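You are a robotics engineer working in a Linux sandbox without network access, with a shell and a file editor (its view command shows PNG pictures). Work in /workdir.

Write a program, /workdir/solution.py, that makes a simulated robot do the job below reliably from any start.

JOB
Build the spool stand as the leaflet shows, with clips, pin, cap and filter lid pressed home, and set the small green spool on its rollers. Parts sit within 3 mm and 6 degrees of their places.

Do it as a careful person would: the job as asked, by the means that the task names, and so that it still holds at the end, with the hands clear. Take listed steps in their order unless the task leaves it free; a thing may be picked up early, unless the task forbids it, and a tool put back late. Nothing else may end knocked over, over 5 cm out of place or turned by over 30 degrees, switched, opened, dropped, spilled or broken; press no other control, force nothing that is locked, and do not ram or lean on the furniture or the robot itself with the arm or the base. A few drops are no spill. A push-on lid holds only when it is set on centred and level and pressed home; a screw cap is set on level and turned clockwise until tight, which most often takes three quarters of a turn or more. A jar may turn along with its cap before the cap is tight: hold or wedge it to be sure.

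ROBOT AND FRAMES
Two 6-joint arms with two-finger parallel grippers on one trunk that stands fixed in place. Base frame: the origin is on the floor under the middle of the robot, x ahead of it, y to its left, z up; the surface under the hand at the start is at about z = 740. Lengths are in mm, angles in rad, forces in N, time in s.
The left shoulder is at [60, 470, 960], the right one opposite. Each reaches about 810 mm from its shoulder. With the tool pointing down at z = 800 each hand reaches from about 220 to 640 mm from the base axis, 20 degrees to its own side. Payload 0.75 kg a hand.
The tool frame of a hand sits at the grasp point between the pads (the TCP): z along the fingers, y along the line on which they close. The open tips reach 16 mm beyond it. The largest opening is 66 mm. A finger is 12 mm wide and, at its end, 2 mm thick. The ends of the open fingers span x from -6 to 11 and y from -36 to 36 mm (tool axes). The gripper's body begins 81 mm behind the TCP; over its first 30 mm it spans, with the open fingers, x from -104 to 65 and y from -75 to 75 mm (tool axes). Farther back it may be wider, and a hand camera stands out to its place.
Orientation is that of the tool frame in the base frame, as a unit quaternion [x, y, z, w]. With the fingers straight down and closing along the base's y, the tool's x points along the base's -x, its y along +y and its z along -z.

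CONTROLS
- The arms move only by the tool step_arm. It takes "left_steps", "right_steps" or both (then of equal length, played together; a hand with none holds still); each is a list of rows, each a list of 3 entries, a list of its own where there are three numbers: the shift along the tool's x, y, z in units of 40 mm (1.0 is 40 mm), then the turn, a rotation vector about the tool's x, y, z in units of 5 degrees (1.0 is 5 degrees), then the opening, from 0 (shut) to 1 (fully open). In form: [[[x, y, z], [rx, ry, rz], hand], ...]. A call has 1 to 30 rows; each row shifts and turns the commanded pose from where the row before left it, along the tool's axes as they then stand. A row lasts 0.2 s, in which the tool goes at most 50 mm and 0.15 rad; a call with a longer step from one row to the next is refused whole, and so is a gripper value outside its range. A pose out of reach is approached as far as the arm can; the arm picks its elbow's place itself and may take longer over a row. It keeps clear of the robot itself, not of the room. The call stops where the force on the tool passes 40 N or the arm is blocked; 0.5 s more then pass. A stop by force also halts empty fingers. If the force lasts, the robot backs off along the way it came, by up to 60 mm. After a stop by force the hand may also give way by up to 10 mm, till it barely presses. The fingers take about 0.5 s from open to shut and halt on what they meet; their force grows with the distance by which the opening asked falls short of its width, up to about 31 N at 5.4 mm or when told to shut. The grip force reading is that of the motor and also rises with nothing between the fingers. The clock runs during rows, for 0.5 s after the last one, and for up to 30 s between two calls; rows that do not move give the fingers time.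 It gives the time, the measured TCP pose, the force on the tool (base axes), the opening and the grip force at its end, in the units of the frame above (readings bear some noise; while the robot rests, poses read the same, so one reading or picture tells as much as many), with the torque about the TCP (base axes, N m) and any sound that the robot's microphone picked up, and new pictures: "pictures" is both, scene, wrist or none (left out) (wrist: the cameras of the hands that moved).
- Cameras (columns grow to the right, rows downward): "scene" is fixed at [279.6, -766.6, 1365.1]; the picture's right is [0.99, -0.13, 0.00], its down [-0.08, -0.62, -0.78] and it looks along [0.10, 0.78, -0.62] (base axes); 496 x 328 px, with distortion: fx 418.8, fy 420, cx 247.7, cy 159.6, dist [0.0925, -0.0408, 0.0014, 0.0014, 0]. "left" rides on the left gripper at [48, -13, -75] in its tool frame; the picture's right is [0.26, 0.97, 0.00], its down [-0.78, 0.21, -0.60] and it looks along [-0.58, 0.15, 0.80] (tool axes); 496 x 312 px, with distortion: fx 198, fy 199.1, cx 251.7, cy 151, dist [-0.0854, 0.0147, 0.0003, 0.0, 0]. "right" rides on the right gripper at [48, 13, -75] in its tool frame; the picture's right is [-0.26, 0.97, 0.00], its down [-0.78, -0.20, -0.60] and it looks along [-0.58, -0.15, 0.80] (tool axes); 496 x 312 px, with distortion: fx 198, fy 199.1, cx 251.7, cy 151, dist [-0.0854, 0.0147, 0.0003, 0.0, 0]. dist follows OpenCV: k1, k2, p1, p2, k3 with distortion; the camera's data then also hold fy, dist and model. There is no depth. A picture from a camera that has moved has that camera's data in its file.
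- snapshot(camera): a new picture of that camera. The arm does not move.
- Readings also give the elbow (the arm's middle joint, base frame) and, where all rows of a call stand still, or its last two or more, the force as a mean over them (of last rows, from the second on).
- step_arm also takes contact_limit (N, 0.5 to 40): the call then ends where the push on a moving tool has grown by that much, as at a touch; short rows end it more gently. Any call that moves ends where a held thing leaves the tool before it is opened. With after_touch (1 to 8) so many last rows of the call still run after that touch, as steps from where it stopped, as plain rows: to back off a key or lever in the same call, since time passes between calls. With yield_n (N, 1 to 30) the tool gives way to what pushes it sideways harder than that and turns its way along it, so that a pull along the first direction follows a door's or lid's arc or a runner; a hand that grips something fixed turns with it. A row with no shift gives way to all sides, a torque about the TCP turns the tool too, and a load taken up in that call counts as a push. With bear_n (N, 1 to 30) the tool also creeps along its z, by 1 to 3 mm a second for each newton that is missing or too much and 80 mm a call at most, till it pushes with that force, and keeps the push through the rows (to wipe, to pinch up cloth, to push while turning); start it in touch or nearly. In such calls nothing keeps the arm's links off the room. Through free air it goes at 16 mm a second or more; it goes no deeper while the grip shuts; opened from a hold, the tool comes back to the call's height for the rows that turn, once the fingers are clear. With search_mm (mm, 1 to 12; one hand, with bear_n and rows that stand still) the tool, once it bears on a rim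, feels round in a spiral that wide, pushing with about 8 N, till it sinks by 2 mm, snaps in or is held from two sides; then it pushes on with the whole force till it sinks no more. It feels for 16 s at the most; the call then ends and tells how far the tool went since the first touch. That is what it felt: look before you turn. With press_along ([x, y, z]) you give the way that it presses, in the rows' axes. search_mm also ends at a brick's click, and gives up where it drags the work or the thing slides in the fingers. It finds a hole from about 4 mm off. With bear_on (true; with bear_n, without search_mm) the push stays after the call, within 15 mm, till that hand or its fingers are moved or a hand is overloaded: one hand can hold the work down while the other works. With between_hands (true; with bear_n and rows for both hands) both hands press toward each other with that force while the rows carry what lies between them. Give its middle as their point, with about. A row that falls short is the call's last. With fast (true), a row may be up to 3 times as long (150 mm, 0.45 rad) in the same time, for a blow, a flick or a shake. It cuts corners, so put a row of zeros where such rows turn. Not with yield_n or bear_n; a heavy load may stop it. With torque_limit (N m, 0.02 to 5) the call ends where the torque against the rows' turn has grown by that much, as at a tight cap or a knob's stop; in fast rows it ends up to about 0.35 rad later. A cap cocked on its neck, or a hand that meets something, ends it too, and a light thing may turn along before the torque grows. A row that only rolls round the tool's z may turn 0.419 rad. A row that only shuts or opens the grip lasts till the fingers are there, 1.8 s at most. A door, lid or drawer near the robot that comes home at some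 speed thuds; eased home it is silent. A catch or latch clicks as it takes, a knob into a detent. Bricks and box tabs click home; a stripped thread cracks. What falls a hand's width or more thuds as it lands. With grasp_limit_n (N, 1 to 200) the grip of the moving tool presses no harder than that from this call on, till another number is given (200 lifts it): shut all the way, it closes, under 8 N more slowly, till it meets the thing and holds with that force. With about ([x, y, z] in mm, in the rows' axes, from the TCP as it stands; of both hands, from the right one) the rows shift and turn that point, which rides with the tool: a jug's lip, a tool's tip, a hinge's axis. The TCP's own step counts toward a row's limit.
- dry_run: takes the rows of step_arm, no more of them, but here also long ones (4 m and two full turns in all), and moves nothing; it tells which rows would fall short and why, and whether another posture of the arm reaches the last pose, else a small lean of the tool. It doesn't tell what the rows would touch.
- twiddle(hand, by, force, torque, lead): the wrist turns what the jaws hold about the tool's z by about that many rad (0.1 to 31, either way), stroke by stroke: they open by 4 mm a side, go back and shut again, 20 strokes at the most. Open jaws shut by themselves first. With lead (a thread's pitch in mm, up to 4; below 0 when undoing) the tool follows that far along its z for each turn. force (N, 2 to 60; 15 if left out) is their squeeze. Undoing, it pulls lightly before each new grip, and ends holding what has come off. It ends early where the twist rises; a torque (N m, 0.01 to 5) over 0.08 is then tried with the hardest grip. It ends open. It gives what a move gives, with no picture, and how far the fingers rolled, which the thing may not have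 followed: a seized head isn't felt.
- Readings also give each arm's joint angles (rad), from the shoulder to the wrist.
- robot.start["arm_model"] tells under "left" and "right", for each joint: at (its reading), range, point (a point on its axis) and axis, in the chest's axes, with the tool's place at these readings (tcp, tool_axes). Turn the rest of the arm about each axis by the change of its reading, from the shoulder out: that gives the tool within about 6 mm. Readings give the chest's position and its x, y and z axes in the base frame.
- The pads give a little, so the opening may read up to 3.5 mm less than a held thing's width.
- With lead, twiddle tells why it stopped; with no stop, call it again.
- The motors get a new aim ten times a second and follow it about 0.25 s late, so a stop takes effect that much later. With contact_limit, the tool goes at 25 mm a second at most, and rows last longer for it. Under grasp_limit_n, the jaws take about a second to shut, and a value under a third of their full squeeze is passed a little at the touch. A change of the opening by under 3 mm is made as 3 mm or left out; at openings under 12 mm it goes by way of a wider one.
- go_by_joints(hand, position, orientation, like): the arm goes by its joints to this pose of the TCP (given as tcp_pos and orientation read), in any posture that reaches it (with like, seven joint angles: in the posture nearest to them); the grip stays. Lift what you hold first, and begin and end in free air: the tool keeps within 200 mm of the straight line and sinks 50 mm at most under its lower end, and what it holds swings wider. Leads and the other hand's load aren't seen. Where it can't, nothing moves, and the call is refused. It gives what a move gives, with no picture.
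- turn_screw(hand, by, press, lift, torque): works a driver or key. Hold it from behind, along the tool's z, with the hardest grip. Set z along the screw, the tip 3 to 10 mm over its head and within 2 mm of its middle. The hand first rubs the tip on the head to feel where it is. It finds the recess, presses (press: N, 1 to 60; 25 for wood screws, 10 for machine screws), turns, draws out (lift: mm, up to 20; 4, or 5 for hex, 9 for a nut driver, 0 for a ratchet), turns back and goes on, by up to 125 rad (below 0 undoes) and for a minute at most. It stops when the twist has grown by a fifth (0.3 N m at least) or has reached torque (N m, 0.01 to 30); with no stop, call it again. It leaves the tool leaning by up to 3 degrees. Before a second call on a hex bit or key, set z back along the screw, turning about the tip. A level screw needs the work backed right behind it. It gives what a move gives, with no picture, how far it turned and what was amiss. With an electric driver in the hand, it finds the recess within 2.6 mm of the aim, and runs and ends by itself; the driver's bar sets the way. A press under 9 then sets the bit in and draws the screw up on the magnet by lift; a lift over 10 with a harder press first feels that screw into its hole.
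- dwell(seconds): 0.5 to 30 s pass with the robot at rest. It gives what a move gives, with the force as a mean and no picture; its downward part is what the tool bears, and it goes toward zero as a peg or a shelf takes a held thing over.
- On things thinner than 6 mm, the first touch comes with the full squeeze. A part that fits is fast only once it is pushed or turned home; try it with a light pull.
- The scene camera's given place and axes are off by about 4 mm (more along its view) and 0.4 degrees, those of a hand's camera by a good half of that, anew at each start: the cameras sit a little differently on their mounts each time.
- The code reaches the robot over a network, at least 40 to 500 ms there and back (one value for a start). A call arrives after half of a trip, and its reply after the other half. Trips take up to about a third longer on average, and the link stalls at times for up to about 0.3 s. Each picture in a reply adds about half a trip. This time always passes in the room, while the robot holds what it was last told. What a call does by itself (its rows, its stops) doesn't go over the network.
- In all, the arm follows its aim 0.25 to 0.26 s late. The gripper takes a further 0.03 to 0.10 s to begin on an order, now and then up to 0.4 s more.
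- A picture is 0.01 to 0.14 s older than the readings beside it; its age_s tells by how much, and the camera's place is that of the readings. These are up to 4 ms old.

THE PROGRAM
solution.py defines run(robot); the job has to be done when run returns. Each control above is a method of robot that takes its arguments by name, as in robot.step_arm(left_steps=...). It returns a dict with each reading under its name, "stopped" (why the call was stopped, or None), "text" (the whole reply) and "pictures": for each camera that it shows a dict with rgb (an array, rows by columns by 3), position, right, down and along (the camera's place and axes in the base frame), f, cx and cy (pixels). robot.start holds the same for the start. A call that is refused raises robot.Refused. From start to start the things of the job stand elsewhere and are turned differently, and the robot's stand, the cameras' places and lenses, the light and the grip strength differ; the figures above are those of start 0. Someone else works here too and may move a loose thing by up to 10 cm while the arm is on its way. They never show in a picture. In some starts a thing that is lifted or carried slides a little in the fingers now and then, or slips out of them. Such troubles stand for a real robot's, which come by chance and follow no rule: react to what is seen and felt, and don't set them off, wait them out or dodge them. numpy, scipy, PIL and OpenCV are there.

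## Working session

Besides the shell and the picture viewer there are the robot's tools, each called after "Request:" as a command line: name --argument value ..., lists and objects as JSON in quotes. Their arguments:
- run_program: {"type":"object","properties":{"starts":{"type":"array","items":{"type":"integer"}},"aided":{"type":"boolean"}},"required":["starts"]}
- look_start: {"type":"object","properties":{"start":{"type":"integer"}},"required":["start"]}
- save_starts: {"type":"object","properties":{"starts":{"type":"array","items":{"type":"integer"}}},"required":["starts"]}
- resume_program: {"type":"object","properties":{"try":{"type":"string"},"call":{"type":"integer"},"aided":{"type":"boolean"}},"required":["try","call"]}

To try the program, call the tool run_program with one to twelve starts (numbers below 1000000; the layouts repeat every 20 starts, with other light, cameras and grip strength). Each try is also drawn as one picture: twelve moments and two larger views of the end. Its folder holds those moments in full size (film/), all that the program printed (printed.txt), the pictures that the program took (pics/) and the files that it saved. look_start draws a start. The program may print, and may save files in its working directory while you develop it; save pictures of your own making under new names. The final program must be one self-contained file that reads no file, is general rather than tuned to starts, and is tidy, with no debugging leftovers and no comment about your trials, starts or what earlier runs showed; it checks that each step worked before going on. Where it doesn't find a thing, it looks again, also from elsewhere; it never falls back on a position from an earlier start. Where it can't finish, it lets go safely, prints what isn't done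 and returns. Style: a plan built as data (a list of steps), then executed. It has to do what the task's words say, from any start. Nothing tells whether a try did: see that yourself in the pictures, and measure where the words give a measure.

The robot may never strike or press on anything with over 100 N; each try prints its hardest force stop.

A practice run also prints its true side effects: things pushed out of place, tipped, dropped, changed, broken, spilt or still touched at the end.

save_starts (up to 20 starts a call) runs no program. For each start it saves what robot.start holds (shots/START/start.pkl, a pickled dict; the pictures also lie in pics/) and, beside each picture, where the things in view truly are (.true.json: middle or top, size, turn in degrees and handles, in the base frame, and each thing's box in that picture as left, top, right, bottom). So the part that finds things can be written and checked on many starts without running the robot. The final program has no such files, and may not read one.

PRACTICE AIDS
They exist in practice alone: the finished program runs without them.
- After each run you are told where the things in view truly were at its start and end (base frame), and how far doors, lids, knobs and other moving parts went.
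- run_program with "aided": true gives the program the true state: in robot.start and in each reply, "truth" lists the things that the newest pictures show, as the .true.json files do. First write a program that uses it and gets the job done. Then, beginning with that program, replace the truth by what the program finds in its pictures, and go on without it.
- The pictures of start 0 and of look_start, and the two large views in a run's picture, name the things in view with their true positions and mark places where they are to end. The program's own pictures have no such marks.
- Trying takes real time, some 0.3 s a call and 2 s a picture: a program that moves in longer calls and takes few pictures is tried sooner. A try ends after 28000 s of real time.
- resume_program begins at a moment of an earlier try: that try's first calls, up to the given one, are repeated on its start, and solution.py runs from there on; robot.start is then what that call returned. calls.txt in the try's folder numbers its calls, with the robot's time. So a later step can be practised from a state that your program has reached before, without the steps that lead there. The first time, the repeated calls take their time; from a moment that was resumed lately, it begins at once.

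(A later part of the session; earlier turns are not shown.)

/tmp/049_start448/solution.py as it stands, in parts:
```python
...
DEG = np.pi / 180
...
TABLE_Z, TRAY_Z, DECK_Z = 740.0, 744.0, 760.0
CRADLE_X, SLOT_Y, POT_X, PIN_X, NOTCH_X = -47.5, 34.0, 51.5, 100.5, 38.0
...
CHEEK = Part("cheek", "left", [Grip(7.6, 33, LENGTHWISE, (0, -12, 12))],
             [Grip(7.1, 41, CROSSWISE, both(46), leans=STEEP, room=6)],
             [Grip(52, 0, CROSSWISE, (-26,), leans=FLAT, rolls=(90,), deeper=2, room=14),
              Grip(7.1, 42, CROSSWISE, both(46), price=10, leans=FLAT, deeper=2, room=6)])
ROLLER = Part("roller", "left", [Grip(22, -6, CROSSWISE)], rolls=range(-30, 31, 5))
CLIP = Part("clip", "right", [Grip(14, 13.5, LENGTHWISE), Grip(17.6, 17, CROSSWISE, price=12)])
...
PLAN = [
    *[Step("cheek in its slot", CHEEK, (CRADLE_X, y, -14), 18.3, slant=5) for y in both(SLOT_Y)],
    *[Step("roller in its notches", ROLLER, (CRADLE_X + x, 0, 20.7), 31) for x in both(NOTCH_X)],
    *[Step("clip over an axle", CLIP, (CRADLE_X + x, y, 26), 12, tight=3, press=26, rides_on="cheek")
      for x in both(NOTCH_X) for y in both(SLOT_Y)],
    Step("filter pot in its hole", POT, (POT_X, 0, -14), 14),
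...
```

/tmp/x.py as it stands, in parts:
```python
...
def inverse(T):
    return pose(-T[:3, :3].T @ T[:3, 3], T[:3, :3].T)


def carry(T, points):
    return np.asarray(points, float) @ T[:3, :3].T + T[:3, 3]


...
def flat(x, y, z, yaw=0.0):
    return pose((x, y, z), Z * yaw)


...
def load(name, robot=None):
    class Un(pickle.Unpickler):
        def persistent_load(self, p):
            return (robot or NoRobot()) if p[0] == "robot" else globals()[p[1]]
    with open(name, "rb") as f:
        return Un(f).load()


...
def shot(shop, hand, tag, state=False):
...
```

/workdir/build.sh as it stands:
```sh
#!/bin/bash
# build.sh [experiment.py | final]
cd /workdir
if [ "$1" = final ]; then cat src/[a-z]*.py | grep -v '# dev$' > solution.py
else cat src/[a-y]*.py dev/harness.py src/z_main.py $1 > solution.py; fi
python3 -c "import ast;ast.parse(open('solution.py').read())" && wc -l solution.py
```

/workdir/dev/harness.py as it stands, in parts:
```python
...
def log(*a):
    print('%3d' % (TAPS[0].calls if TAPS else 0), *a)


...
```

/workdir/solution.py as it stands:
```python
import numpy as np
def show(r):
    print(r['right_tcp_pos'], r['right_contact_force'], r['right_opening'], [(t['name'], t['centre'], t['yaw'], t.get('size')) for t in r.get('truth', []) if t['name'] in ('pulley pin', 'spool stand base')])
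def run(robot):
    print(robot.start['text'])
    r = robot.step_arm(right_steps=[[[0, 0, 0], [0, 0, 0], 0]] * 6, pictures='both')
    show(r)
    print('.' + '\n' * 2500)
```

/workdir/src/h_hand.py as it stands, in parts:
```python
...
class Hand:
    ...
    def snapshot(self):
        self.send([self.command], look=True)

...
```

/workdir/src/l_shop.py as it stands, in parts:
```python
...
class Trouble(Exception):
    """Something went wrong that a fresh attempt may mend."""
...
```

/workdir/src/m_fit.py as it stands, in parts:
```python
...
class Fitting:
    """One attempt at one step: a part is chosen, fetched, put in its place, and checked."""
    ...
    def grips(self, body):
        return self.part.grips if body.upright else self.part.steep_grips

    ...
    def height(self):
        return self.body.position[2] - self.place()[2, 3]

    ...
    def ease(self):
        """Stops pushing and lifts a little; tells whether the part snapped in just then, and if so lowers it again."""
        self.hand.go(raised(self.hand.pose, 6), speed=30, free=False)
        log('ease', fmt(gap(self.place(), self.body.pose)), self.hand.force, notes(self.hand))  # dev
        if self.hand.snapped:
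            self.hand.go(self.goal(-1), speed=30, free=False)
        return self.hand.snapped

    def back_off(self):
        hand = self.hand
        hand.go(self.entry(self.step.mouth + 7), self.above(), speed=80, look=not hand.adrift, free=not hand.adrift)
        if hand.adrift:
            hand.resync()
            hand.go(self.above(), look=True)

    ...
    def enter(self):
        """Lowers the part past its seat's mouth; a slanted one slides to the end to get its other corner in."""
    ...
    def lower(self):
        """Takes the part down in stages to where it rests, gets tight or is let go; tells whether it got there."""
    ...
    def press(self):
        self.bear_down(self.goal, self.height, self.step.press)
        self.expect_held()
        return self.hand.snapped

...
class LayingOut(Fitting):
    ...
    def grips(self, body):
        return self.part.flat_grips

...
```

View /workdir/tmp/mont.png

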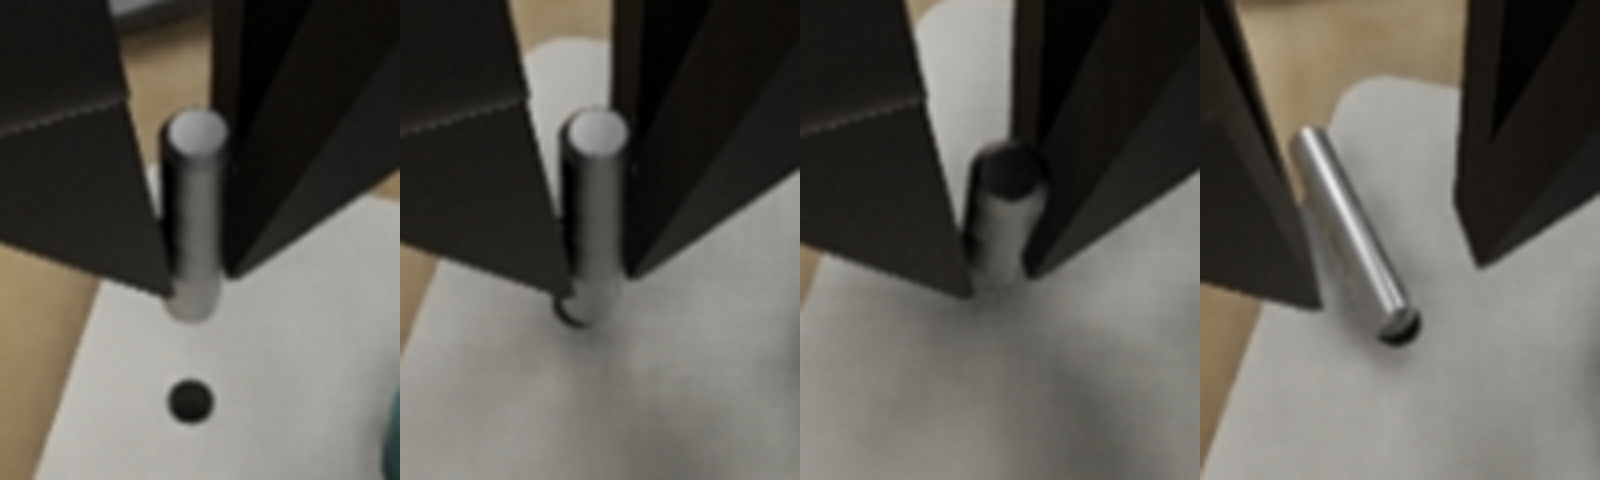

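```bash
cd /workdir && ls old; grep -h -A1 'Step("clip' old/*.py runs/0[0-4]*/solution.py 2>/dev/null | sort | uniq -c | sort -rn | head; cat tmp/x_awk.py; cat tmp/r1.py
```

```text
dev_vis.py
final_047.py
final_067.py
final_070.py
final_075.py
final_pre_wrap.py
solution_046.py
src_029
src_032
src_035
src_038
src_046
src_057
src_065
src_069
src_a
src_b
src_v0
    111 --
    110       for x in both(NOTCH_X) for y in both(SLOT_Y)],
     67     *[Step("clip over an axle", CLIP, (CRADLE_X + x, y, 26), 12, tight=3, press=26, rides_on="cheek")
     21     *[Step("clip over an axle", CLIP, (CRADLE_X + x, y, 26), 12, press=20, rides_on="cheek")
     20     *[Step("clip over an axle", CLIP, (CRADLE_X + x, y, 26), 12, tight=3, press=20, rides_on="cheek")
      2     Step("pot", POT, (POT_X, 0, -14), 14),
      2     *[Step("clip", CLIP, (CRADLE_X + x, y, 26), 12, 26) for x in both(NOTCH_X) for y in both(SLOT_Y)],
      2     *[Step("clip over an axle", CLIP, (CRADLE_X + x, y, 26), 12, pressed=True, rides_on="cheek")


true_awkwardness = awkwardness


def awkwardness(places):
    return np.linalg.norm(places[:, :2] - (428, 32), axis=1) / 2 + np.abs(wrap(places[:, 2] + 8 * DEG)) / DEG / 2
import pickle,sys,numpy as np
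R=pickle.load(open(sys.argv[1]+'/replies.pkl','rb'))
side=sys.argv[4] if len(sys.argv)>4 else 'right'
for c,name,k,r in R[1:]:
    if int(sys.argv[2])<=c<=int(sys.argv[3]):
        st=k.get(side+'_steps')
        print(c,name,'asked %.1f'%(st[-1][2]*66) if st else '',r[side+'_tcp_pos'],'open',r[side+'_opening'],'grip',r[side+'_finger_force'],r[side+'_contact_force'],r['stopped'],[(t['name'][-4:],t['centre'],t['tilt']) for t in r.get('truth') or [] if t['name'] in('filter pot','filter wad')] if r.get('pictures') else '')
```

```bash
cd /workdir && cat > tmp/x_clip.py <<'E'


PLAN[:] = [s for s in PLAN if s.part in (CHEEK, ROLLER, CLIP)]
for s in PLAN:
    if s.part is CLIP: s.tamp = 32
RNG = np.random.default_rng()


def true_state(f, tag, fresh=True):
    h = f.hand
    if fresh: h.snapshot()
    T = h.reply.get('truth') or []
    b = [t for t in T if t['name'] == 'spool stand base']
    if not b: return log('TRUE', tag, 'nobase')
    B = inverse(flat(*b[0]['centre'][:2], DECK_Z, b[0]['yaw'] * DEG))
    s = f.seat[:3, 3]
    near = lambda name, p: min(((carry(B, np.array(t['centre'])) - p, t) for t in T if t['name'] == name), key=lambda a: np.linalg.norm(a[0]), default=(np.full(3, 99.), {}))
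    c, k = near('axle clip', s + (0, 0, 12)), near('side cheek', np.array([CRADLE_X, s[1], 12]))
    log('TRUE', tag, 'clip', c[0], c[1].get('tilt'), 'cheek', k[0], k[1].get('tilt'), 'h %.1f' % f.height(), 'snapped' * h.snapped)
    shot(f.shop, h, 'clip_' + tag, True)


_insert, _tamp = Fitting.insert, Fitting.tamp


def insert(self):
    if self.part is not CLIP: return _insert(self)
    for retries in range(8):
        a = RNG.uniform(1.2, 2.4) * RNG.choice([-1, 1]), RNG.uniform(-0.7, 0.7)
        self.aside = (a if self.grip is not CLIP.grips[0] else a[::-1]) if self.attempt == 1 and retries < 2 else (0, 0)
        log('aside', np.round(self.aside, 1))
        if self.enter():
            if self.lower() and self.press(): return
            true_state(self, 'stuck')
            return
        self.ease(); self.back_off()
    raise Trouble('no entry')


def tamp(self):
    if self.part is CLIP: true_state(self, 'loose')
    try: _tamp(self)
    finally:
        if self.part is CLIP: true_state(self, 'tamped')


Fitting.insert, Fitting.tamp = insert, tamp
E
./build.sh tmp/x_clip.py; python3 -c "
import pickle;R=pickle.load(open('runs/074_start571/replies.pkl','rb'));print(R[0]['truth'][:2])"
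```

```text
2430 solution.py
[{'name': 'spool stand base', 'centre': [473.0, 44.0, 750.0], 'size': [245.0, 100.0, 20.0], 'yaw': -91.0, 'tilt': 0, 'foot_top_z': [740.0, 760.0]}, {'name': 'side cheek', 'centre': [366.0, 410.0, 770.0], 'size': [99.0, 8.0, 52.0], 'yaw': -95.0, 'tilt': 0, 'foot_top_z': [744.0, 796.0]}]
```

Request:
run_program --starts '[580,581,583,585,586,588,590,591]' --aided true

```text
start 580: the program ran to its end; ended at 866 s after 349 calls; force stops 0; side effects: none; picture: runs/079_start580/film.png
truly, at the start (base frame, mm): spool stand base middle [432.0, 56.0, 750.0], turned 91.0 degrees; side cheek middle [369.0, 394.0, 770.0], turned -84.0 degrees; spool roller middle [399.0, 308.0, 758.0], turned -84.0 degrees; side cheek middle [429.0, 400.0, 770.0], turned -84.0 degrees; spool roller middle [405.0, 253.0, 758.0], turned -84.0 degrees; filter pot middle [434.0, -185.0, 761.0], turned -75.0 degrees; filter wad middle [452.0, -253.0, 759.0], turned -75.0 degrees; guide pulley middle [524.0, -234.0, 751.0], turned -75.0 degrees; small green spool middle [519.0, 357.0, 814.0], turned -84.0 degrees; axle clip middle [360.0, -199.0, 756.0], turned -75.0 degrees; axle clip middle [374.0, -252.0, 756.0], turned -75.0 degrees; axle clip middle [388.0, -305.0, 756.0], turned -75.0 degrees; axle clip middle [402.0, -358.0, 756.0], turned -75.0 degrees; filter lid middle [471.0, -325.0, 752.0], turned -75.0 degrees; pulley pin middle [507.0, -166.0, 764.0], turned -75.0 degrees; pin cap middle [543.0, -306.0, 751.0], turned -75.0 degrees
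truly, at the end (base frame, mm): spool stand base middle [423.0, -12.0, 750.0], turned -25.0 degrees; side cheek middle [365.0, -23.0, 772.0], turned -25.0 degrees; spool roller middle [345.0, 24.0, 781.0], turned -25.0 degrees; side cheek middle [395.0, 39.0, 779.0], turned 155.0 degrees; spool roller middle [414.0, -8.0, 787.0], turned 154.0 degrees; filter pot middle [432.0, -186.0, 761.0], turned -75.0 degrees; filter wad middle [450.0, -253.0, 759.0], turned -75.0 degrees; guide pulley middle [522.0, -234.0, 751.0], turned -75.0 degrees; small green spool middle [519.0, 357.0, 814.0], turned -83.0 degrees; axle clip middle [399.0, -40.0, 798.0], turned 156.0 degrees; axle clip middle [357.0, 56.0, 799.0], turned -25.0 degrees; axle clip middle [331.0, -8.0, 798.0], turned 155.0 degrees; axle clip middle [426.0, 25.0, 810.0], turned -25.0 degrees; filter lid middle [469.0, -326.0, 752.0], turned -75.0 degrees; pin cap middle [541.0, -307.0, 751.0], turned -75.0 degrees; spool stand parts tray middle [459.0, 349.0, 746.0], turned -84.0 degrees

start 581: the program ran to its end; ended at 880 s after 477 calls; force stops 0; side effects: none; picture: runs/079_start581/film.png
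truly, at the start (base frame, mm): spool stand base middle [476.0, 100.0, 750.0], turned -74.0 degrees; side cheek middle [331.0, 474.0, 770.0], turned -85.0 degrees; spool roller middle [359.0, 387.0, 758.0], turned -85.0 degrees; side cheek middle [391.0, 479.0, 770.0], turned -85.0 degrees; spool roller middle [364.0, 333.0, 758.0], turned -85.0 degrees; filter pot middle [389.0, -148.0, 761.0], turned -75.0 degrees; filter wad middle [407.0, -215.0, 759.0], turned -75.0 degrees; guide pulley middle [480.0, -195.0, 751.0], turned -75.0 degrees; small green spool middle [480.0, 434.0, 814.0], turned -85.0 degrees; axle clip middle [315.0, -163.0, 756.0], turned -75.0 degrees; axle clip middle [330.0, -216.0, 756.0], turned -75.0 degrees; axle clip middle [344.0, -269.0, 756.0], turned -75.0 degrees; axle clip middle [359.0, -322.0, 756.0], turned -75.0 degrees; filter lid middle [427.0, -287.0, 752.0], turned -75.0 degrees; pulley pin middle [461.0, -128.0, 764.0], turned -75.0 degrees; pin cap middle [500.0, -267.0, 751.0], turned -75.0 degrees
truly, at the end (base frame, mm): spool stand base middle [373.0, 19.0, 750.0], turned -27.0 degrees; side cheek middle [315.0, 10.0, 772.0], turned -27.0 degrees; spool roller middle [296.0, 57.0, 780.0], turned -26.0 degrees; side cheek middle [345.0, 71.0, 772.0], turned 153.0 degrees; spool roller middle [364.0, 23.0, 780.0], turned 154.0 degrees; filter pot middle [387.0, -148.0, 761.0], turned -75.0 degrees; filter wad middle [405.0, -216.0, 759.0], turned -75.0 degrees; guide pulley middle [477.0, -196.0, 751.0], turned -75.0 degrees; small green spool middle [481.0, 435.0, 814.0], turned -85.0 degrees; axle clip middle [349.0, -7.0, 798.0], turned 154.0 degrees; axle clip middle [282.0, 28.0, 810.0], turned -27.0 degrees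; axle clip middle [311.0, 89.0, 798.0], turned -26.0 degrees; axle clip middle [379.0, 55.0, 798.0], turned -27.0 degrees; filter lid middle [425.0, -288.0, 752.0], turned -75.0 degrees; pulley pin middle [458.0, -128.0, 764.0], turned -75.0 degrees; spool stand parts tray middle [421.0, 429.0, 746.0], turned -85.0 degrees

start 583: the program ran to its end; ended at 822 s after 327 calls; force stops 3, the hardest at 42 N; side effects: stand clip0 on the floor; picture: runs/079_start583/film.png
truly, at the start (base frame, mm): spool stand base middle [486.0, 37.0, 750.0], turned 67.0 degrees; side cheek middle [345.0, 430.0, 770.0], turned -87.0 degrees; spool roller middle [369.0, 342.0, 758.0], turned -87.0 degrees; side cheek middle [405.0, 433.0, 770.0], turned -87.0 degrees; spool roller middle [372.0, 287.0, 758.0], turned -87.0 degrees; filter pot middle [432.0, -186.0, 761.0], turned -80.0 degrees; filter wad middle [443.0, -255.0, 759.0], turned -80.0 degrees; guide pulley middle [517.0, -242.0, 751.0], turned -80.0 degrees; small green spool middle [493.0, 383.0, 814.0], turned -87.0 degrees; axle clip middle [357.0, -193.0, 756.0], turned -80.0 degrees; axle clip middle [366.0, -247.0, 756.0], turned -80.0 degrees; axle clip middle [375.0, -302.0, 756.0], turned -80.0 degrees; axle clip middle [384.0, -356.0, 756.0], turned -80.0 degrees; filter lid middle [456.0, -329.0, 752.0], turned -80.0 degrees; pulley pin middle [506.0, -173.0, 764.0], turned -80.0 degrees; pin cap middle [530.0, -316.0, 751.0], turned -80.0 degrees
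truly, at the end (base frame, mm): spool stand base middle [416.0, -21.0, 750.0], turned -26.0 degrees; side cheek middle [359.0, -31.0, 772.0], turned -26.0 degrees; spool roller middle [340.0, 16.0, 780.0], turned -26.0 degrees; side cheek middle [389.0, 30.0, 772.0], turned 154.0 degrees; spool roller middle [407.0, -18.0, 780.0], turned 154.0 degrees; filter pot middle [430.0, -188.0, 761.0], turned -81.0 degrees; filter wad middle [441.0, -257.0, 759.0], turned -81.0 degrees; small green spool middle [493.0, 384.0, 814.0], turned -87.0 degrees; axle clip middle [393.0, -48.0, 798.0], turned 153.0 degrees; axle clip middle [355.0, 47.0, 798.0], turned -25.0 degrees; axle clip middle [423.0, 13.0, 798.0], turned -26.0 degrees; filter lid middle [453.0, -331.0, 752.0], turned -81.0 degrees; pin cap middle [527.0, -319.0, 751.0], turned -81.0 degrees; spool stand parts tray middle [433.0, 379.0, 746.0], turned -87.0 degrees; spool stand fittings tray middle [447.0, -266.0, 748.0], turned -81.0 degrees

start 585: the program ran to its end; ended at 572 s after 241 calls; force stops 0; side effects: none; picture: runs/079_start585/film.png
truly, at the start (base frame, mm): spool stand base middle [409.0, 137.0, 750.0], turned -95.0 degrees; side cheek middle [311.0, 520.0, 770.0], turned -86.0 degrees; spool roller middle [337.0, 433.0, 758.0], turned -86.0 degrees; side cheek middle [371.0, 524.0, 770.0], turned -86.0 degrees; spool roller middle [341.0, 378.0, 758.0], turned -86.0 degrees; filter pot middle [420.0, -88.0, 761.0], turned -87.0 degrees; filter wad middle [424.0, -158.0, 759.0], turned -87.0 degrees; guide pulley middle [499.0, -154.0, 751.0], turned -87.0 degrees; small green spool middle [459.0, 476.0, 814.0], turned -86.0 degrees; axle clip middle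 [345.0, -87.0, 756.0], turned -87.0 degrees; axle clip middle [348.0, -142.0, 756.0], turned -87.0 degrees; axle clip middle [351.0, -197.0, 756.0], turned -87.0 degrees; axle clip middle [353.0, -252.0, 756.0], turned -87.0 degrees; filter lid middle [428.0, -233.0, 752.0], turned -87.0 degrees; pin cap middle [502.0, -229.0, 751.0], turned -87.0 degrees; spool stand fittings tray middle [429.0, -168.0, 748.0], turned -87.0 degrees
truly, at the end (base frame, mm): spool stand base middle [373.0, 26.0, 750.0], turned -8.0 degrees; side cheek middle [321.0, -1.0, 772.0], turned 172.0 degrees; spool roller middle [289.0, 38.0, 780.0], turned -9.0 degrees; side cheek middle [331.0, 66.0, 772.0], turned 172.0 degrees; spool roller middle [364.0, 27.0, 780.0], turned 172.0 degrees; filter pot middle [419.0, -90.0, 761.0], turned -87.0 degrees; filter wad middle [423.0, -160.0, 759.0], turned -87.0 degrees; guide pulley middle [497.0, -156.0, 751.0], turned -87.0 degrees; small green spool middle [459.0, 477.0, 814.0], turned -86.0 degrees; axle clip middle [369.0, 61.0, 798.0], turned -9.0 degrees; axle clip middle [294.0, 72.0, 798.0], turned -9.0 degrees; axle clip middle [359.0, -6.0, 798.0], turned 171.0 degrees; axle clip middle [284.0, 5.0, 798.0], turned 172.0 degrees; filter lid middle [427.0, -235.0, 752.0], turned -87.0 degrees; pulley pin middle [493.0, -86.0, 764.0], turned -87.0 degrees; pin cap middle [501.0, -231.0, 751.0], turned -87.0 degrees

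start 586: the program ran to its end; ended at 2970 s after 1015 calls; force stops 0; side effects: stand clip2 on the floor; picture: runs/079_start586/film.png
truly, at the start (base frame, mm): spool stand base middle [450.0, 57.0, 750.0], turned 21.0 degrees; side cheek middle [402.0, 399.0, 770.0], turned -88.0 degrees; spool roller middle [425.0, 311.0, 758.0], turned -88.0 degrees; side cheek middle [461.0, 401.0, 770.0], turned -88.0 degrees; spool roller middle [427.0, 256.0, 758.0], turned -88.0 degrees; filter pot middle [485.0, -136.0, 761.0], turned -96.0 degrees; filter wad middle [478.0, -206.0, 759.0], turned -96.0 degrees; guide pulley middle [553.0, -214.0, 751.0], turned -96.0 degrees; small green spool middle [548.0, 351.0, 814.0], turned -88.0 degrees; axle clip middle [411.0, -123.0, 756.0], turned -96.0 degrees; axle clip middle [406.0, -178.0, 756.0], turned -96.0 degrees; axle clip middle [400.0, -233.0, 756.0], turned -96.0 degrees; axle clip middle [394.0, -288.0, 756.0], turned -96.0 degrees; filter lid middle [470.0, -280.0, 752.0], turned -96.0 degrees; pulley pin middle [560.0, -144.0, 764.0], turned -96.0 degrees; pin cap middle [545.0, -288.0, 751.0], turned -96.0 degrees
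truly, at the end (base frame, mm): spool stand base middle [425.0, 5.0, 750.0], turned -19.0 degrees; side cheek middle [369.0, -12.0, 772.0], turned -19.0 degrees; spool roller middle [344.0, 32.0, 780.0], turned -19.0 degrees; side cheek middle [391.0, 52.0, 772.0], turned 161.0 degrees; spool roller middle [416.0, 8.0, 780.0], turned 161.0 degrees; filter pot middle [484.0, -137.0, 761.0], turned -96.0 degrees; filter wad middle [477.0, -207.0, 759.0], turned -96.0 degrees; guide pulley middle [551.0, -215.0, 751.0], turned -96.0 degrees; small green spool middle [548.0, 351.0, 814.0], turned -88.0 degrees; axle clip middle [355.0, 64.0, 798.0], turned -17.0 degrees; axle clip middle [408.0, -25.0, 810.0], turned 162.0 degrees; axle clip middle [427.0, 40.0, 798.0], turned 161.0 degrees; filter lid middle [469.0, -282.0, 752.0], turned -96.0 degrees; pin cap middle [544.0, -289.0, 751.0], turned -96.0 degrees; spool stand parts tray middle [488.0, 347.0, 746.0], turned -88.0 degrees; spool stand fittings tray middle [481.0, -218.0, 748.0], turned -96.0 degrees

start 588: the program ran to its end; ended at 566 s after 257 calls; force stops 0; side effects: none; picture: runs/079_start588/film.png
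truly, at the start (base frame, mm): spool stand base middle [447.0, 13.0, 750.0], turned 153.0 degrees; side cheek middle [361.0, 335.0, 770.0], turned -80.0 degrees; spool roller middle [396.0, 251.0, 758.0], turned -80.0 degrees; side cheek middle [420.0, 346.0, 770.0], turned -80.0 degrees; spool roller middle [406.0, 197.0, 758.0], turned -80.0 degrees; filter pot middle [433.0, -193.0, 761.0], turned -82.0 degrees; filter wad middle [442.0, -263.0, 759.0], turned -82.0 degrees; guide pulley middle [517.0, -253.0, 751.0], turned -82.0 degrees; small green spool middle [513.0, 309.0, 814.0], turned -80.0 degrees; axle clip middle [358.0, -198.0, 756.0], turned -82.0 degrees; axle clip middle [365.0, -253.0, 756.0], turned -82.0 degrees; axle clip middle [373.0, -307.0, 756.0], turned -82.0 degrees; axle clip middle [380.0, -362.0, 756.0], turned -82.0 degrees; filter lid middle [452.0, -337.0, 752.0], turned -82.0 degrees; pulley pin middle [507.0, -183.0, 764.0], turned -82.0 degrees; pin cap middle [527.0, -327.0, 751.0], turned -82.0 degrees
truly, at the end (base frame, mm): spool stand base middle [432.0, -25.0, 750.0], turned -35.0 degrees; side cheek middle [374.0, -26.0, 772.0], turned -35.0 degrees; spool roller middle [363.0, 24.0, 780.0], turned -34.0 degrees; side cheek middle [412.0, 30.0, 772.0], turned -35.0 degrees; spool roller middle [425.0, -19.0, 780.0], turned 145.0 degrees; filter pot middle [431.0, -194.0, 761.0], turned -82.0 degrees; filter wad middle [441.0, -263.0, 759.0], turned -82.0 degrees; guide pulley middle [515.0, -253.0, 751.0], turned -82.0 degrees; small green spool middle [512.0, 309.0, 814.0], turned -80.0 degrees; axle clip middle [406.0, -47.0, 798.0], turned 146.0 degrees; axle clip middle [343.0, -4.0, 798.0], turned -35.0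 degrees; axle clip middle [381.0, 51.0, 798.0], turned -35.0 degrees; axle clip middle [444.0, 8.0, 798.0], turned -34.0 degrees; filter lid middle [451.0, -338.0, 752.0], turned -82.0 degrees; pulley pin middle [505.0, -184.0, 764.0], turned -82.0 degrees; pin cap middle [525.0, -328.0, 751.0], turned -82.0 degrees

start 590: the program ran to its end; ended at 426 s after 194 calls; force stops 0; side effects: none; picture: runs/079_start590/film.png
truly, at the start (base frame, mm): spool stand base middle [416.0, 19.0, 750.0], turned 26.0 degrees; side cheek middle [348.0, 370.0, 770.0], turned -95.0 degrees; spool roller middle [359.0, 280.0, 758.0], turned -95.0 degrees; side cheek middle [407.0, 364.0, 770.0], turned -95.0 degrees; spool roller middle [354.0, 225.0, 758.0], turned -95.0 degrees; filter pot middle [394.0, -228.0, 761.0], turned -77.0 degrees; filter wad middle [410.0, -296.0, 759.0], turned -77.0 degrees; guide pulley middle [483.0, -279.0, 751.0], turned -77.0 degrees; small green spool middle [487.0, 303.0, 814.0], turned -95.0 degrees; axle clip middle [320.0, -240.0, 756.0], turned -77.0 degrees; axle clip middle [333.0, -294.0, 756.0], turned -77.0 degrees; axle clip middle [345.0, -347.0, 756.0], turned -77.0 degrees; axle clip middle [358.0, -401.0, 756.0], turned -77.0 degrees; filter lid middle [428.0, -369.0, 752.0], turned -77.0 degrees; pulley pin middle [467.0, -211.0, 764.0], turned -77.0 degrees; pin cap middle [501.0, -352.0, 751.0], turned -77.0 degrees
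truly, at the end (base frame, mm): spool stand base middle [376.0, -25.0, 750.0], turned -25.0 degrees; side cheek middle [319.0, -36.0, 772.0], turned -25.0 degrees; spool roller middle [298.0, 11.0, 780.0], turned -25.0 degrees; side cheek middle [348.0, 26.0, 772.0], turned 155.0 degrees; spool roller middle [367.0, -21.0, 780.0], turned 155.0 degrees; filter pot middle [391.0, -229.0, 761.0], turned -76.0 degrees; filter wad middle [408.0, -297.0, 759.0], turned -77.0 degrees; guide pulley middle [481.0, -279.0, 751.0], turned -76.0 degrees; small green spool middle [487.0, 304.0, 814.0], turned -96.0 degrees; axle clip middle [382.0, 10.0, 798.0], turned -25.0 degrees; axle clip middle [313.0, 42.0, 798.0], turned 153.0 degrees; axle clip middle [353.0, -53.0, 798.0], turned 155.0 degrees; axle clip middle [284.0, -20.0, 798.0], turned -25.0 degrees; filter lid middle [425.0, -370.0, 752.0], turned -76.0 degrees; pulley pin middle [463.0, -211.0, 764.0], turned -75.0 degrees; pin cap middle [497.0, -352.0, 751.0], turned -76.0 degrees

start 591: the program ran to its end; ended at 790 s after 312 calls; force stops 0; side effects: none; picture: runs/079_start591/film.png
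truly, at the start (base frame, mm): spool stand base middle [473.0, 44.0, 750.0], turned -91.0 degrees; side cheek middle [366.0, 410.0, 770.0], turned -95.0 degrees; spool roller middle [378.0, 320.0, 758.0], turned -95.0 degrees; side cheek middle [425.0, 405.0, 770.0], turned -95.0 degrees; spool roller middle [374.0, 265.0, 758.0], turned -95.0 degrees; filter pot middle [446.0, -149.0, 761.0], turned -87.0 degrees; filter wad middle [450.0, -219.0, 759.0], turned -87.0 degrees; guide pulley middle [525.0, -215.0, 751.0], turned -87.0 degrees; small green spool middle [506.0, 345.0, 814.0], turned -95.0 degrees; axle clip middle [371.0, -148.0, 756.0], turned -87.0 degrees; axle clip middle [374.0, -203.0, 756.0], turned -87.0 degrees; axle clip middle [377.0, -258.0, 756.0], turned -87.0 degrees; axle clip middle [380.0, -313.0, 756.0], turned -87.0 degrees; filter lid middle [454.0, -294.0, 752.0], turned -87.0 degrees; pulley pin middle [521.0, -145.0, 764.0], turned -87.0 degrees; pin cap middle [529.0, -290.0, 751.0], turned -87.0 degrees
truly, at the end (base frame, mm): spool stand base middle [422.0, 1.0, 750.0], turned -23.0 degrees; side cheek middle [366.0, -12.0, 772.0], turned -23.0 degrees; spool roller middle [344.0, 33.0, 780.0], turned -23.0 degrees; side cheek middle [392.0, 50.0, 772.0], turned 157.0 degrees; spool roller middle [414.0, 4.0, 780.0], turned 157.0 degrees; filter pot middle [443.0, -150.0, 761.0], turned -87.0 degrees; filter wad middle [447.0, -220.0, 759.0], turned -87.0 degrees; guide pulley middle [522.0, -216.0, 751.0], turned -87.0 degrees; small green spool middle [508.0, 342.0, 814.0], turned -95.0 degrees; axle clip middle [401.0, -27.0, 798.0], turned 157.0 degrees; axle clip middle [357.0, 65.0, 798.0], turned -23.0 degrees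; axle clip middle [427.0, 35.0, 798.0], turned 158.0 degrees; axle clip middle [327.0, 50.0, 767.0], turned 152.0 degrees; filter lid middle [451.0, -295.0, 752.0], turned -87.0 degrees; pin cap middle [526.0, -291.0, 751.0], turned -87.0 degrees; spool stand parts tray middle [449.0, 349.0, 746.0], turned -95.0 degrees
```

```bash
cd /workdir && for s in 580 581 583 585 586 588 590 591; do echo "-- $s"; grep -E "TRUE|attempt|== clip" runs/079_start$s/printed.txt | sed 's/clip over an axle//; s/TRUE //; s/  */ /g; s/\. / /g' | cut -c1-110 | head -22; done
```

```text
-- 580
103 == right price 54 lean 10/10*
121 stuck clip [0.7 3.8 3 ] 0 cheek [0.1 1.3 0 ] 3 h 2.3 
125 loose clip [ 0.6 -0.6 1 ] 0 cheek [0.6 0.4 0 ] 0 h 1.8 
136 tamped clip [0.1 0.3 0 ] 0 cheek [0.6 0.4 0 ] 0 h 0.7 snapped
136 == right price 51 lean 10/10*
153 stuck clip [1.1 2.8 2 ] 9 cheek [ 1 -0.5 0 ] 1 h 0.6 
157 loose clip [1.1 2.8 2 ] 8 cheek [0.6 0.4 0 ] 0 h 4.3 
175 tamped clip [77 -1.6 0 ] 2 cheek [ 1 -0.5 0 ] 2 h 2.9 
, attempt 1: the part has not snapped home
176 == left price 20 lean 0/0
, attempt 2: the part is not as it was
185 == right price 52 lean 10/10*
201 stuck clip [1 0.5 3 ] 2 cheek [ 1 -0.5 0 ] 3 h 3.1 
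205 loose clip [0.1 0.1 1 ] 0 cheek [0.6 0.4 0 ] 0 h 2.8 
217 tamped clip [1 0.5 0 ] 0 cheek [0.6 0.4 0 ] 0 h 3.1 
, attempt 3: the part has not snapped home
218 == left price 20 lean 0/0
238 == right price 22 lean 0/0
262 stuck clip [ 0.9 -2 2 ] 3 cheek [ 0.5 -0.1 0 ] 1 h 4.0 
266 loose clip [ 0.4 -3.3 2 ] 9 cheek [ 0.5 -0.1 0 ] 1 h 2.7 
267 tamped clip [ 0.4 -3.3 2 ] 9 cheek [ 0.5 -0.1 0 ] 1 h 2.7 
, attempt 1: the part does not stand upright in its seat
-- 581
cheek in its slot, attempt 1: the part stands proud of its place
125 == right price 51 lean 10/10*
143 == right price 52 lean 10/10*
160 stuck clip [-0.2 -0.2 1 ] 12 cheek [0.3 1.4 0 ] 3 h -0.2 
164 loose clip [-0.2 -0.2 1 ] 1 cheek [-0.2 0.1 0 ] 1 h 1.9 
176 tamped clip [ 0.3 -1.1 0 ] 1 cheek [-0.2 0.1 0 ] 1 h 1.5 snapped
176 == right price 22 lean 0/0
197 stuck clip [-0.1 -0.1 2 ] 2 cheek [-0.1 1.9 0 ] 3 h 1.1 
201 loose clip [0.4 1.3 1 ] 19 cheek [-0.1 -0.4 0 ] 0 h 1.1 
214 tamped clip [-0.1 -0.1 1 ] 0 cheek [-0.1 -0.4 0 ] 0 h 1.7 
, attempt 1: the part has not snapped home
215 == left price 23 lean 0/0
232 stuck clip [0.4 1.3 2 ] 2 cheek [-0.1 -0.4 0 ] 2 h 4.0 
236 loose clip [-0.1 2.2 2 ] 7 cheek [-0.1 -0.4 0 ] 1 h 3.9 
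245 tamped clip [0.8 0.4 1 ] 0 cheek [0.8 0.1 0 ] 0 h 3.3 
, attempt 2: the part has not snapped home
246 == left price 21 lean 1/0
266 == right price 22 lean 0/0
283 stuck clip [0.7 6.5 7 ] 3 cheek [0.3 1 0 ] 1 h 8.0 
290 loose clip [-0.6 68.7 0 ] 0 cheek [0.3 1 0 ] 0 h 3.0 
304 tamped clip [-0.6 68.7 0 ] 0 cheek [0.3 1 0 ] 0 h 3.0 
, attempt 1: the part has not snapped home
-- 583
104 == right price 49 lean 10/10*
121 == right price 48 lean 5/5*
139 == right price 22 lean 0/0
153 stuck clip [-0.3 2.2 7 ] 1 cheek [ 0.2 -0.2 0 ] 1 h 7.8 
160 loose clip [ 0 67.6 0 ] 0 cheek [ 0.2 -0.2 0 ] 0 h 2.9 
172 tamped clip [ 0 67.6 0 ] 0 cheek [ 0.2 -0.2 0 ] 0 h 2.9 
, attempt 1: the part has not snapped home
173 == right price 23 lean 0/0
, attempt 2: the part is not as it was
180 == right price 22 lean 0/0
198 == right price 27 lean 2/0*
, attempt 1: the fingers do not get round the part
211 == right price 39 lean 1/0*
226 == right price 155 lean 36/55*
, attempt 2: the part is not as it was
228 == right price 64 lean 3/0*
246 stuck clip [-0.2 6.7 7 ] 89 cheek [0.2 0.9 0 ] 1 h 2.6 
250 loose clip [-0.2 6.7 7 ] 89 cheek [0.7 0 0 ] 1 h 4.8 
262 tamped clip [0.2 5.8 7 ] 90 cheek [0.7 0 0 ] 0 h 3.7 
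, attempt 3: the part has not snapped home
263 == left price 21 lean 1/0
, attempt 4: the part is not in the fingers
-- 585
105 == left price 40 lean 15/15
132 == right price 29 lean 0/0
150 stuck clip [ 0.2 -1.6 3 ] 1 cheek [0.2 0.8 0 ] 1 h 2.8 
154 loose clip [ 0.2 -1.6 1 ] 22 cheek [0.2 0.8 0 ] 1 h 3.9 
155 tamped clip [ 0.2 -1.6 1 ] 22 cheek [0.2 0.8 0 ] 1 h 3.9 
, attempt 1: the part does not stand upright in its seat
156 == left price 29 lean 8/0
189 == right price 21 lean 0/0
207 stuck clip [ 0.2 -0.6 2 ] 2 cheek [0.6 1.2 0 ] 2 h 2.3 
211 loose clip [0.1 0.4 1 ] 0 cheek [0.8 0.2 0 ] 0 h 2.2 
220 tamped clip [ 0.2 -0.6 0 ] 0 cheek [-0.2 0 0 ] 0 h 1.6 snapped
220 == right price 22 lean 0/0
-- 586
138 == right price 58 lean 10/10*
159 == right price 51 lean 10/10*
176 stuck clip [-0.9 1.8 3 ] 1 cheek [ 0.1 -0.6 0 ] 1 h 1.7 
183 loose clip [76 -0.3 0 ] 0 cheek [ 0.1 -0.6 0 ] 0 h 3.0 
195 tamped clip [76 -0.3 0 ] 0 cheek [ 0.1 -0.6 0 ] 0 h 3.0 
, attempt 1: the part has not snapped home
196 == left price 20 lean 0/0
, attempt 2: the part is not as it was
254 == right price 51 lean 9/10*
276 stuck clip [0.1 2.2 3 ] 2 cheek [ 0.4 -1.6 0 ] 2 h 3.4 
283 loose clip [76 -0.3 0 ] 0 cheek [ 0.1 -0.6 0 ] 0 h 3.0 
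296 tamped clip [76 -0.3 0 ] 0 cheek [ 0.1 -0.6 0 ] 0 h 3.0 
, attempt 3: the part has not snapped home
298 == left price 20 lean 0/0
, attempt 4: the part is not as it was
356 == right price 55 lean 10/10*
420 == left price 63 lean 22/20*
, attempt 1: the fingers do not get round the part
479 == left price 32 lean 5/5
496 stuck clip [-1.5 -1.5 12 ] 179 cheek [ 0.4 -1.3 0 ] 1 h 6.3 
500 loose clip [-0.3 -2.1 12 ] 180 cheek [ 0.1 -0.3 0 ] 0 h 3.5 
501 tamped clip [-0.3 -2.1 12 ] 180 cheek [ 0.1 -0.3 0 ] 0 h 3.5 
-- 588
151 == right price 53 lean 10/10*
170 == right price 53 lean 10/10*
190 stuck clip [-0.2 1.2 2 ] 3 cheek [ 0.1 -1.2 0 ] 3 h 1.5 
194 loose clip [-0.4 -0.2 1 ] 1 cheek [0.4 0.2 0 ] 1 h 2.5 
204 tamped clip [ 0.1 -1 0 ] 0 cheek [-0.4 -0.4 0 ] 0 h 1.1 snapped
204 == right price 22 lean 0/0
221 stuck clip [ 1.1 -1.1 2 ] 3 cheek [1.4 0.5 0 ] 3 h 1.9 
225 loose clip [1.4 0.2 1 ] 0 cheek [ 1.1 -0.9 0 ] 0 h 1.8 
235 tamped clip [1.4 0.2 0 ] 0 cheek [ 0.6 -0.1 0 ] 0 h 0.3 snapped
235 == right price 22 lean 0/0
-- 590
104 == right price 25 lean 0/0
121 == right price 24 lean 0/0
139 == right price 22 lean 0/0
153 stuck clip [-0.3 3 7 ] 2 cheek [ 0.5 -0.1 0 ] 0 h 7.7 
157 loose clip [ 0 -2.4 2 ] 8 cheek [-0.4 -0.5 0 ] 0 h 3.0 
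158 tamped clip [ 0 -2.4 2 ] 8 cheek [-0.4 -0.5 0 ] 0 h 3.0 
, attempt 1: the part does not stand upright in its seat
159 == right price 22 lean 8/0
175 == right price 23 lean 0/0
-- 591
115 == right price 57 lean 10/10*
133 == right price 50 lean 10/10*
149 stuck clip [-0.1 1.4 3 ] 3 cheek [-0.2 -1 0 ] 0 h 3.6 
153 loose clip [-0.1 1.4 2 ] 8 cheek [-0.2 -1 0 ] 0 h 4.2 
166 tamped clip [0.4 2.7 2 ] 8 cheek [0.3 0.3 0 ] 0 h 6.7 
, attempt 1: the part has not snapped home
167 == left price 20 lean 6/0
195 == right price 21 lean 0/0
, attempt 1: the part is not as it was
198 == right price 21 lean 0/0
219 == right price 22 lean 0/0
235 stuck clip [-0.2 3 7 ] 1 cheek [ 0.5 -1.2 0 ] 1 h 7.2 
241 loose clip [-21.9 28.6 -31 ] 90 cheek [ 0.1 -0.2 0 ] 0 h 8.4 
242 tamped clip [-21.9 28.6 -31 ] 90 cheek [ 0.1 -0.2 0 ] 0 h 8.4 
, attempt 1: the part does not stand upright in its seat
243 == left price 21 lean 17/0
, attempt 2: the part is not as it was
251 == left price 127 lean 14/15
, attempt 3: the part is not as it was
254 == right price 238 lean 2/0*
, attempt 4: the part is not as it was
257 == left price 79 lean 24/25
```

```bash
cd /workdir && python3 - <<'E'
import glob,cv2,numpy as np
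fs=sorted(glob.glob('runs/079_*/v*clip_stuck.jpg'))[:20]
ims=[]
for f in fs:
    im=cv2.resize(cv2.imread(f)[120:624,180:820],None,fx=.55,fy=.55,interpolation=cv2.INTER_AREA)
    cv2.putText(im,f[14:23],(4,16),0,.55,(0,255,255),2); ims.append(im)
while len(ims)%5: ims.append(ims[0]*0)
cv2.imwrite('tmp/mont.png',np.vstack([np.hstack(ims[i:i+5]) for i in range(0,len(ims),5)]))
E
cat src/g_belief.py | sed -n 1,120p; rm -rf runs/066_*/*.pkl runs/068_*/v*.pkl; df -h . | tail -1
```

```text
# ---------------------------------------------------------------- estimates


def spread(shift_mm, turn_degrees):
    """Standard deviations of a pose."""
    return np.r_[np.broadcast_to(shift_mm, 3), np.broadcast_to(turn_degrees, 3) * DEG]


class Belief:
    """One joint Gaussian over the errors of all estimates, six numbers each."""

    def __init__(self):
        self.members, self.cov = [], np.zeros((0, 0))

    def slot(self, member):
        start = 6 * self.members.index(member)
        return slice(start, start + 6)

    def reset(self, member, sigma):
        """Forgets what was known of a member, or takes it in."""
        if member not in self.members:
            self.members.append(member)
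            self.cov = np.pad(self.cov, (0, 6))
        self.fade(member, 0.0)
        self.doubt(member, sigma)

    def fade(self, member, kept):
        self.cov[self.slot(member)] *= kept
        self.cov[:, self.slot(member)] *= kept

    def doubt(self, member, sigma):
        """Adds uncertainty, given as standard deviations or as rows of independent shifts and turns."""
        rows = np.diag(sigma) if np.ndim(sigma) == 1 else sigma
        self.cov[self.slot(member), self.slot(member)] += rows.T @ rows

    def drop(self, member):
        kept = np.delete(np.arange(len(self.cov)), self.slot(member))
        self.cov = self.cov[np.ix_(kept, kept)]
        self.members.remove(member)

    def hand_over(self, body, carrier):
        """From now on the body moves with another carrier."""
        twists, T = self.twists(body), body.pose
        body.carrier, body.value = carrier, T if carrier is None else inverse(carrier.pose) @ T
        change = np.eye(len(self.cov))
        change[self.slot(body)] = np.linalg.solve(body.twists()[0][1], twists - self.twists(carrier))
        self.cov = change @ self.cov @ change.T

    def correct(self, step):
        for member, part in zip(self.members, step.reshape(-1, 6)):
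            member.correct(part)

    def save(self):
        return list(self.members), self.cov.copy(), [member.value for member in self.members]

    def restore(self, saved):
        self.members, self.cov = list(saved[0]), saved[1].copy()
        for member, value in zip(self.members, saved[2]):
            member.value = value

    def twists(self, thing):
        """The twist of a body or hand in the base frame by each of the estimated numbers."""
        twists = np.zeros((6, len(self.cov)))
        while thing is not None:
            for member, part in thing.twists():
                if member in self.members:
                    twists[:, self.slot(member)] += part
            thing = thing.carrier
        return twists

    def slopes(self, camera, body):
        """The twist of a body in a camera's frame by each of the estimated numbers."""
        return adjoint(inverse(camera.pose)) @ (self.twists(body) - self.twists(camera))


def adjoint(T):
    """Takes twists (shift of the origin, turn) out of the frame that T places."""
    return np.block([[T[:3, :3], skew(T[:3, 3]) @ T[:3, :3]], [np.zeros((3, 3)), T[:3, :3]]])


@dataclass(eq=False)
class Angles:
    """What has to be added to an arm's joint readings."""
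    value: np.ndarray

    def correct(self, step):
        self.value = self.value + step


@dataclass(eq=False)
class Body:
    """A thing with its pose in the frame of what carries it: a hand, another body, or None for the room."""
    kind: object
    value: np.ndarray
    carrier: object = None
    sightings: int = 0

    @property
    def pose(self):
        return self.value if self.carrier is None else self.carrier.pose @ self.value

    @property
    def position(self):
        return self.pose[:3, 3]

    @property
    def upright(self):
        return tilt(self.pose) < 45 * DEG

    @property
    def shape(self):
        return SHAPES[self.kind]

    def correct(self, step):
        self.value = nudge(self.value, step)

    def twists(self):
        return [(self, adjoint(self.pose @ pose(turn=self.value[:3, :3].T)))]


/dev/vda        252G   38G   44G  47% /
```

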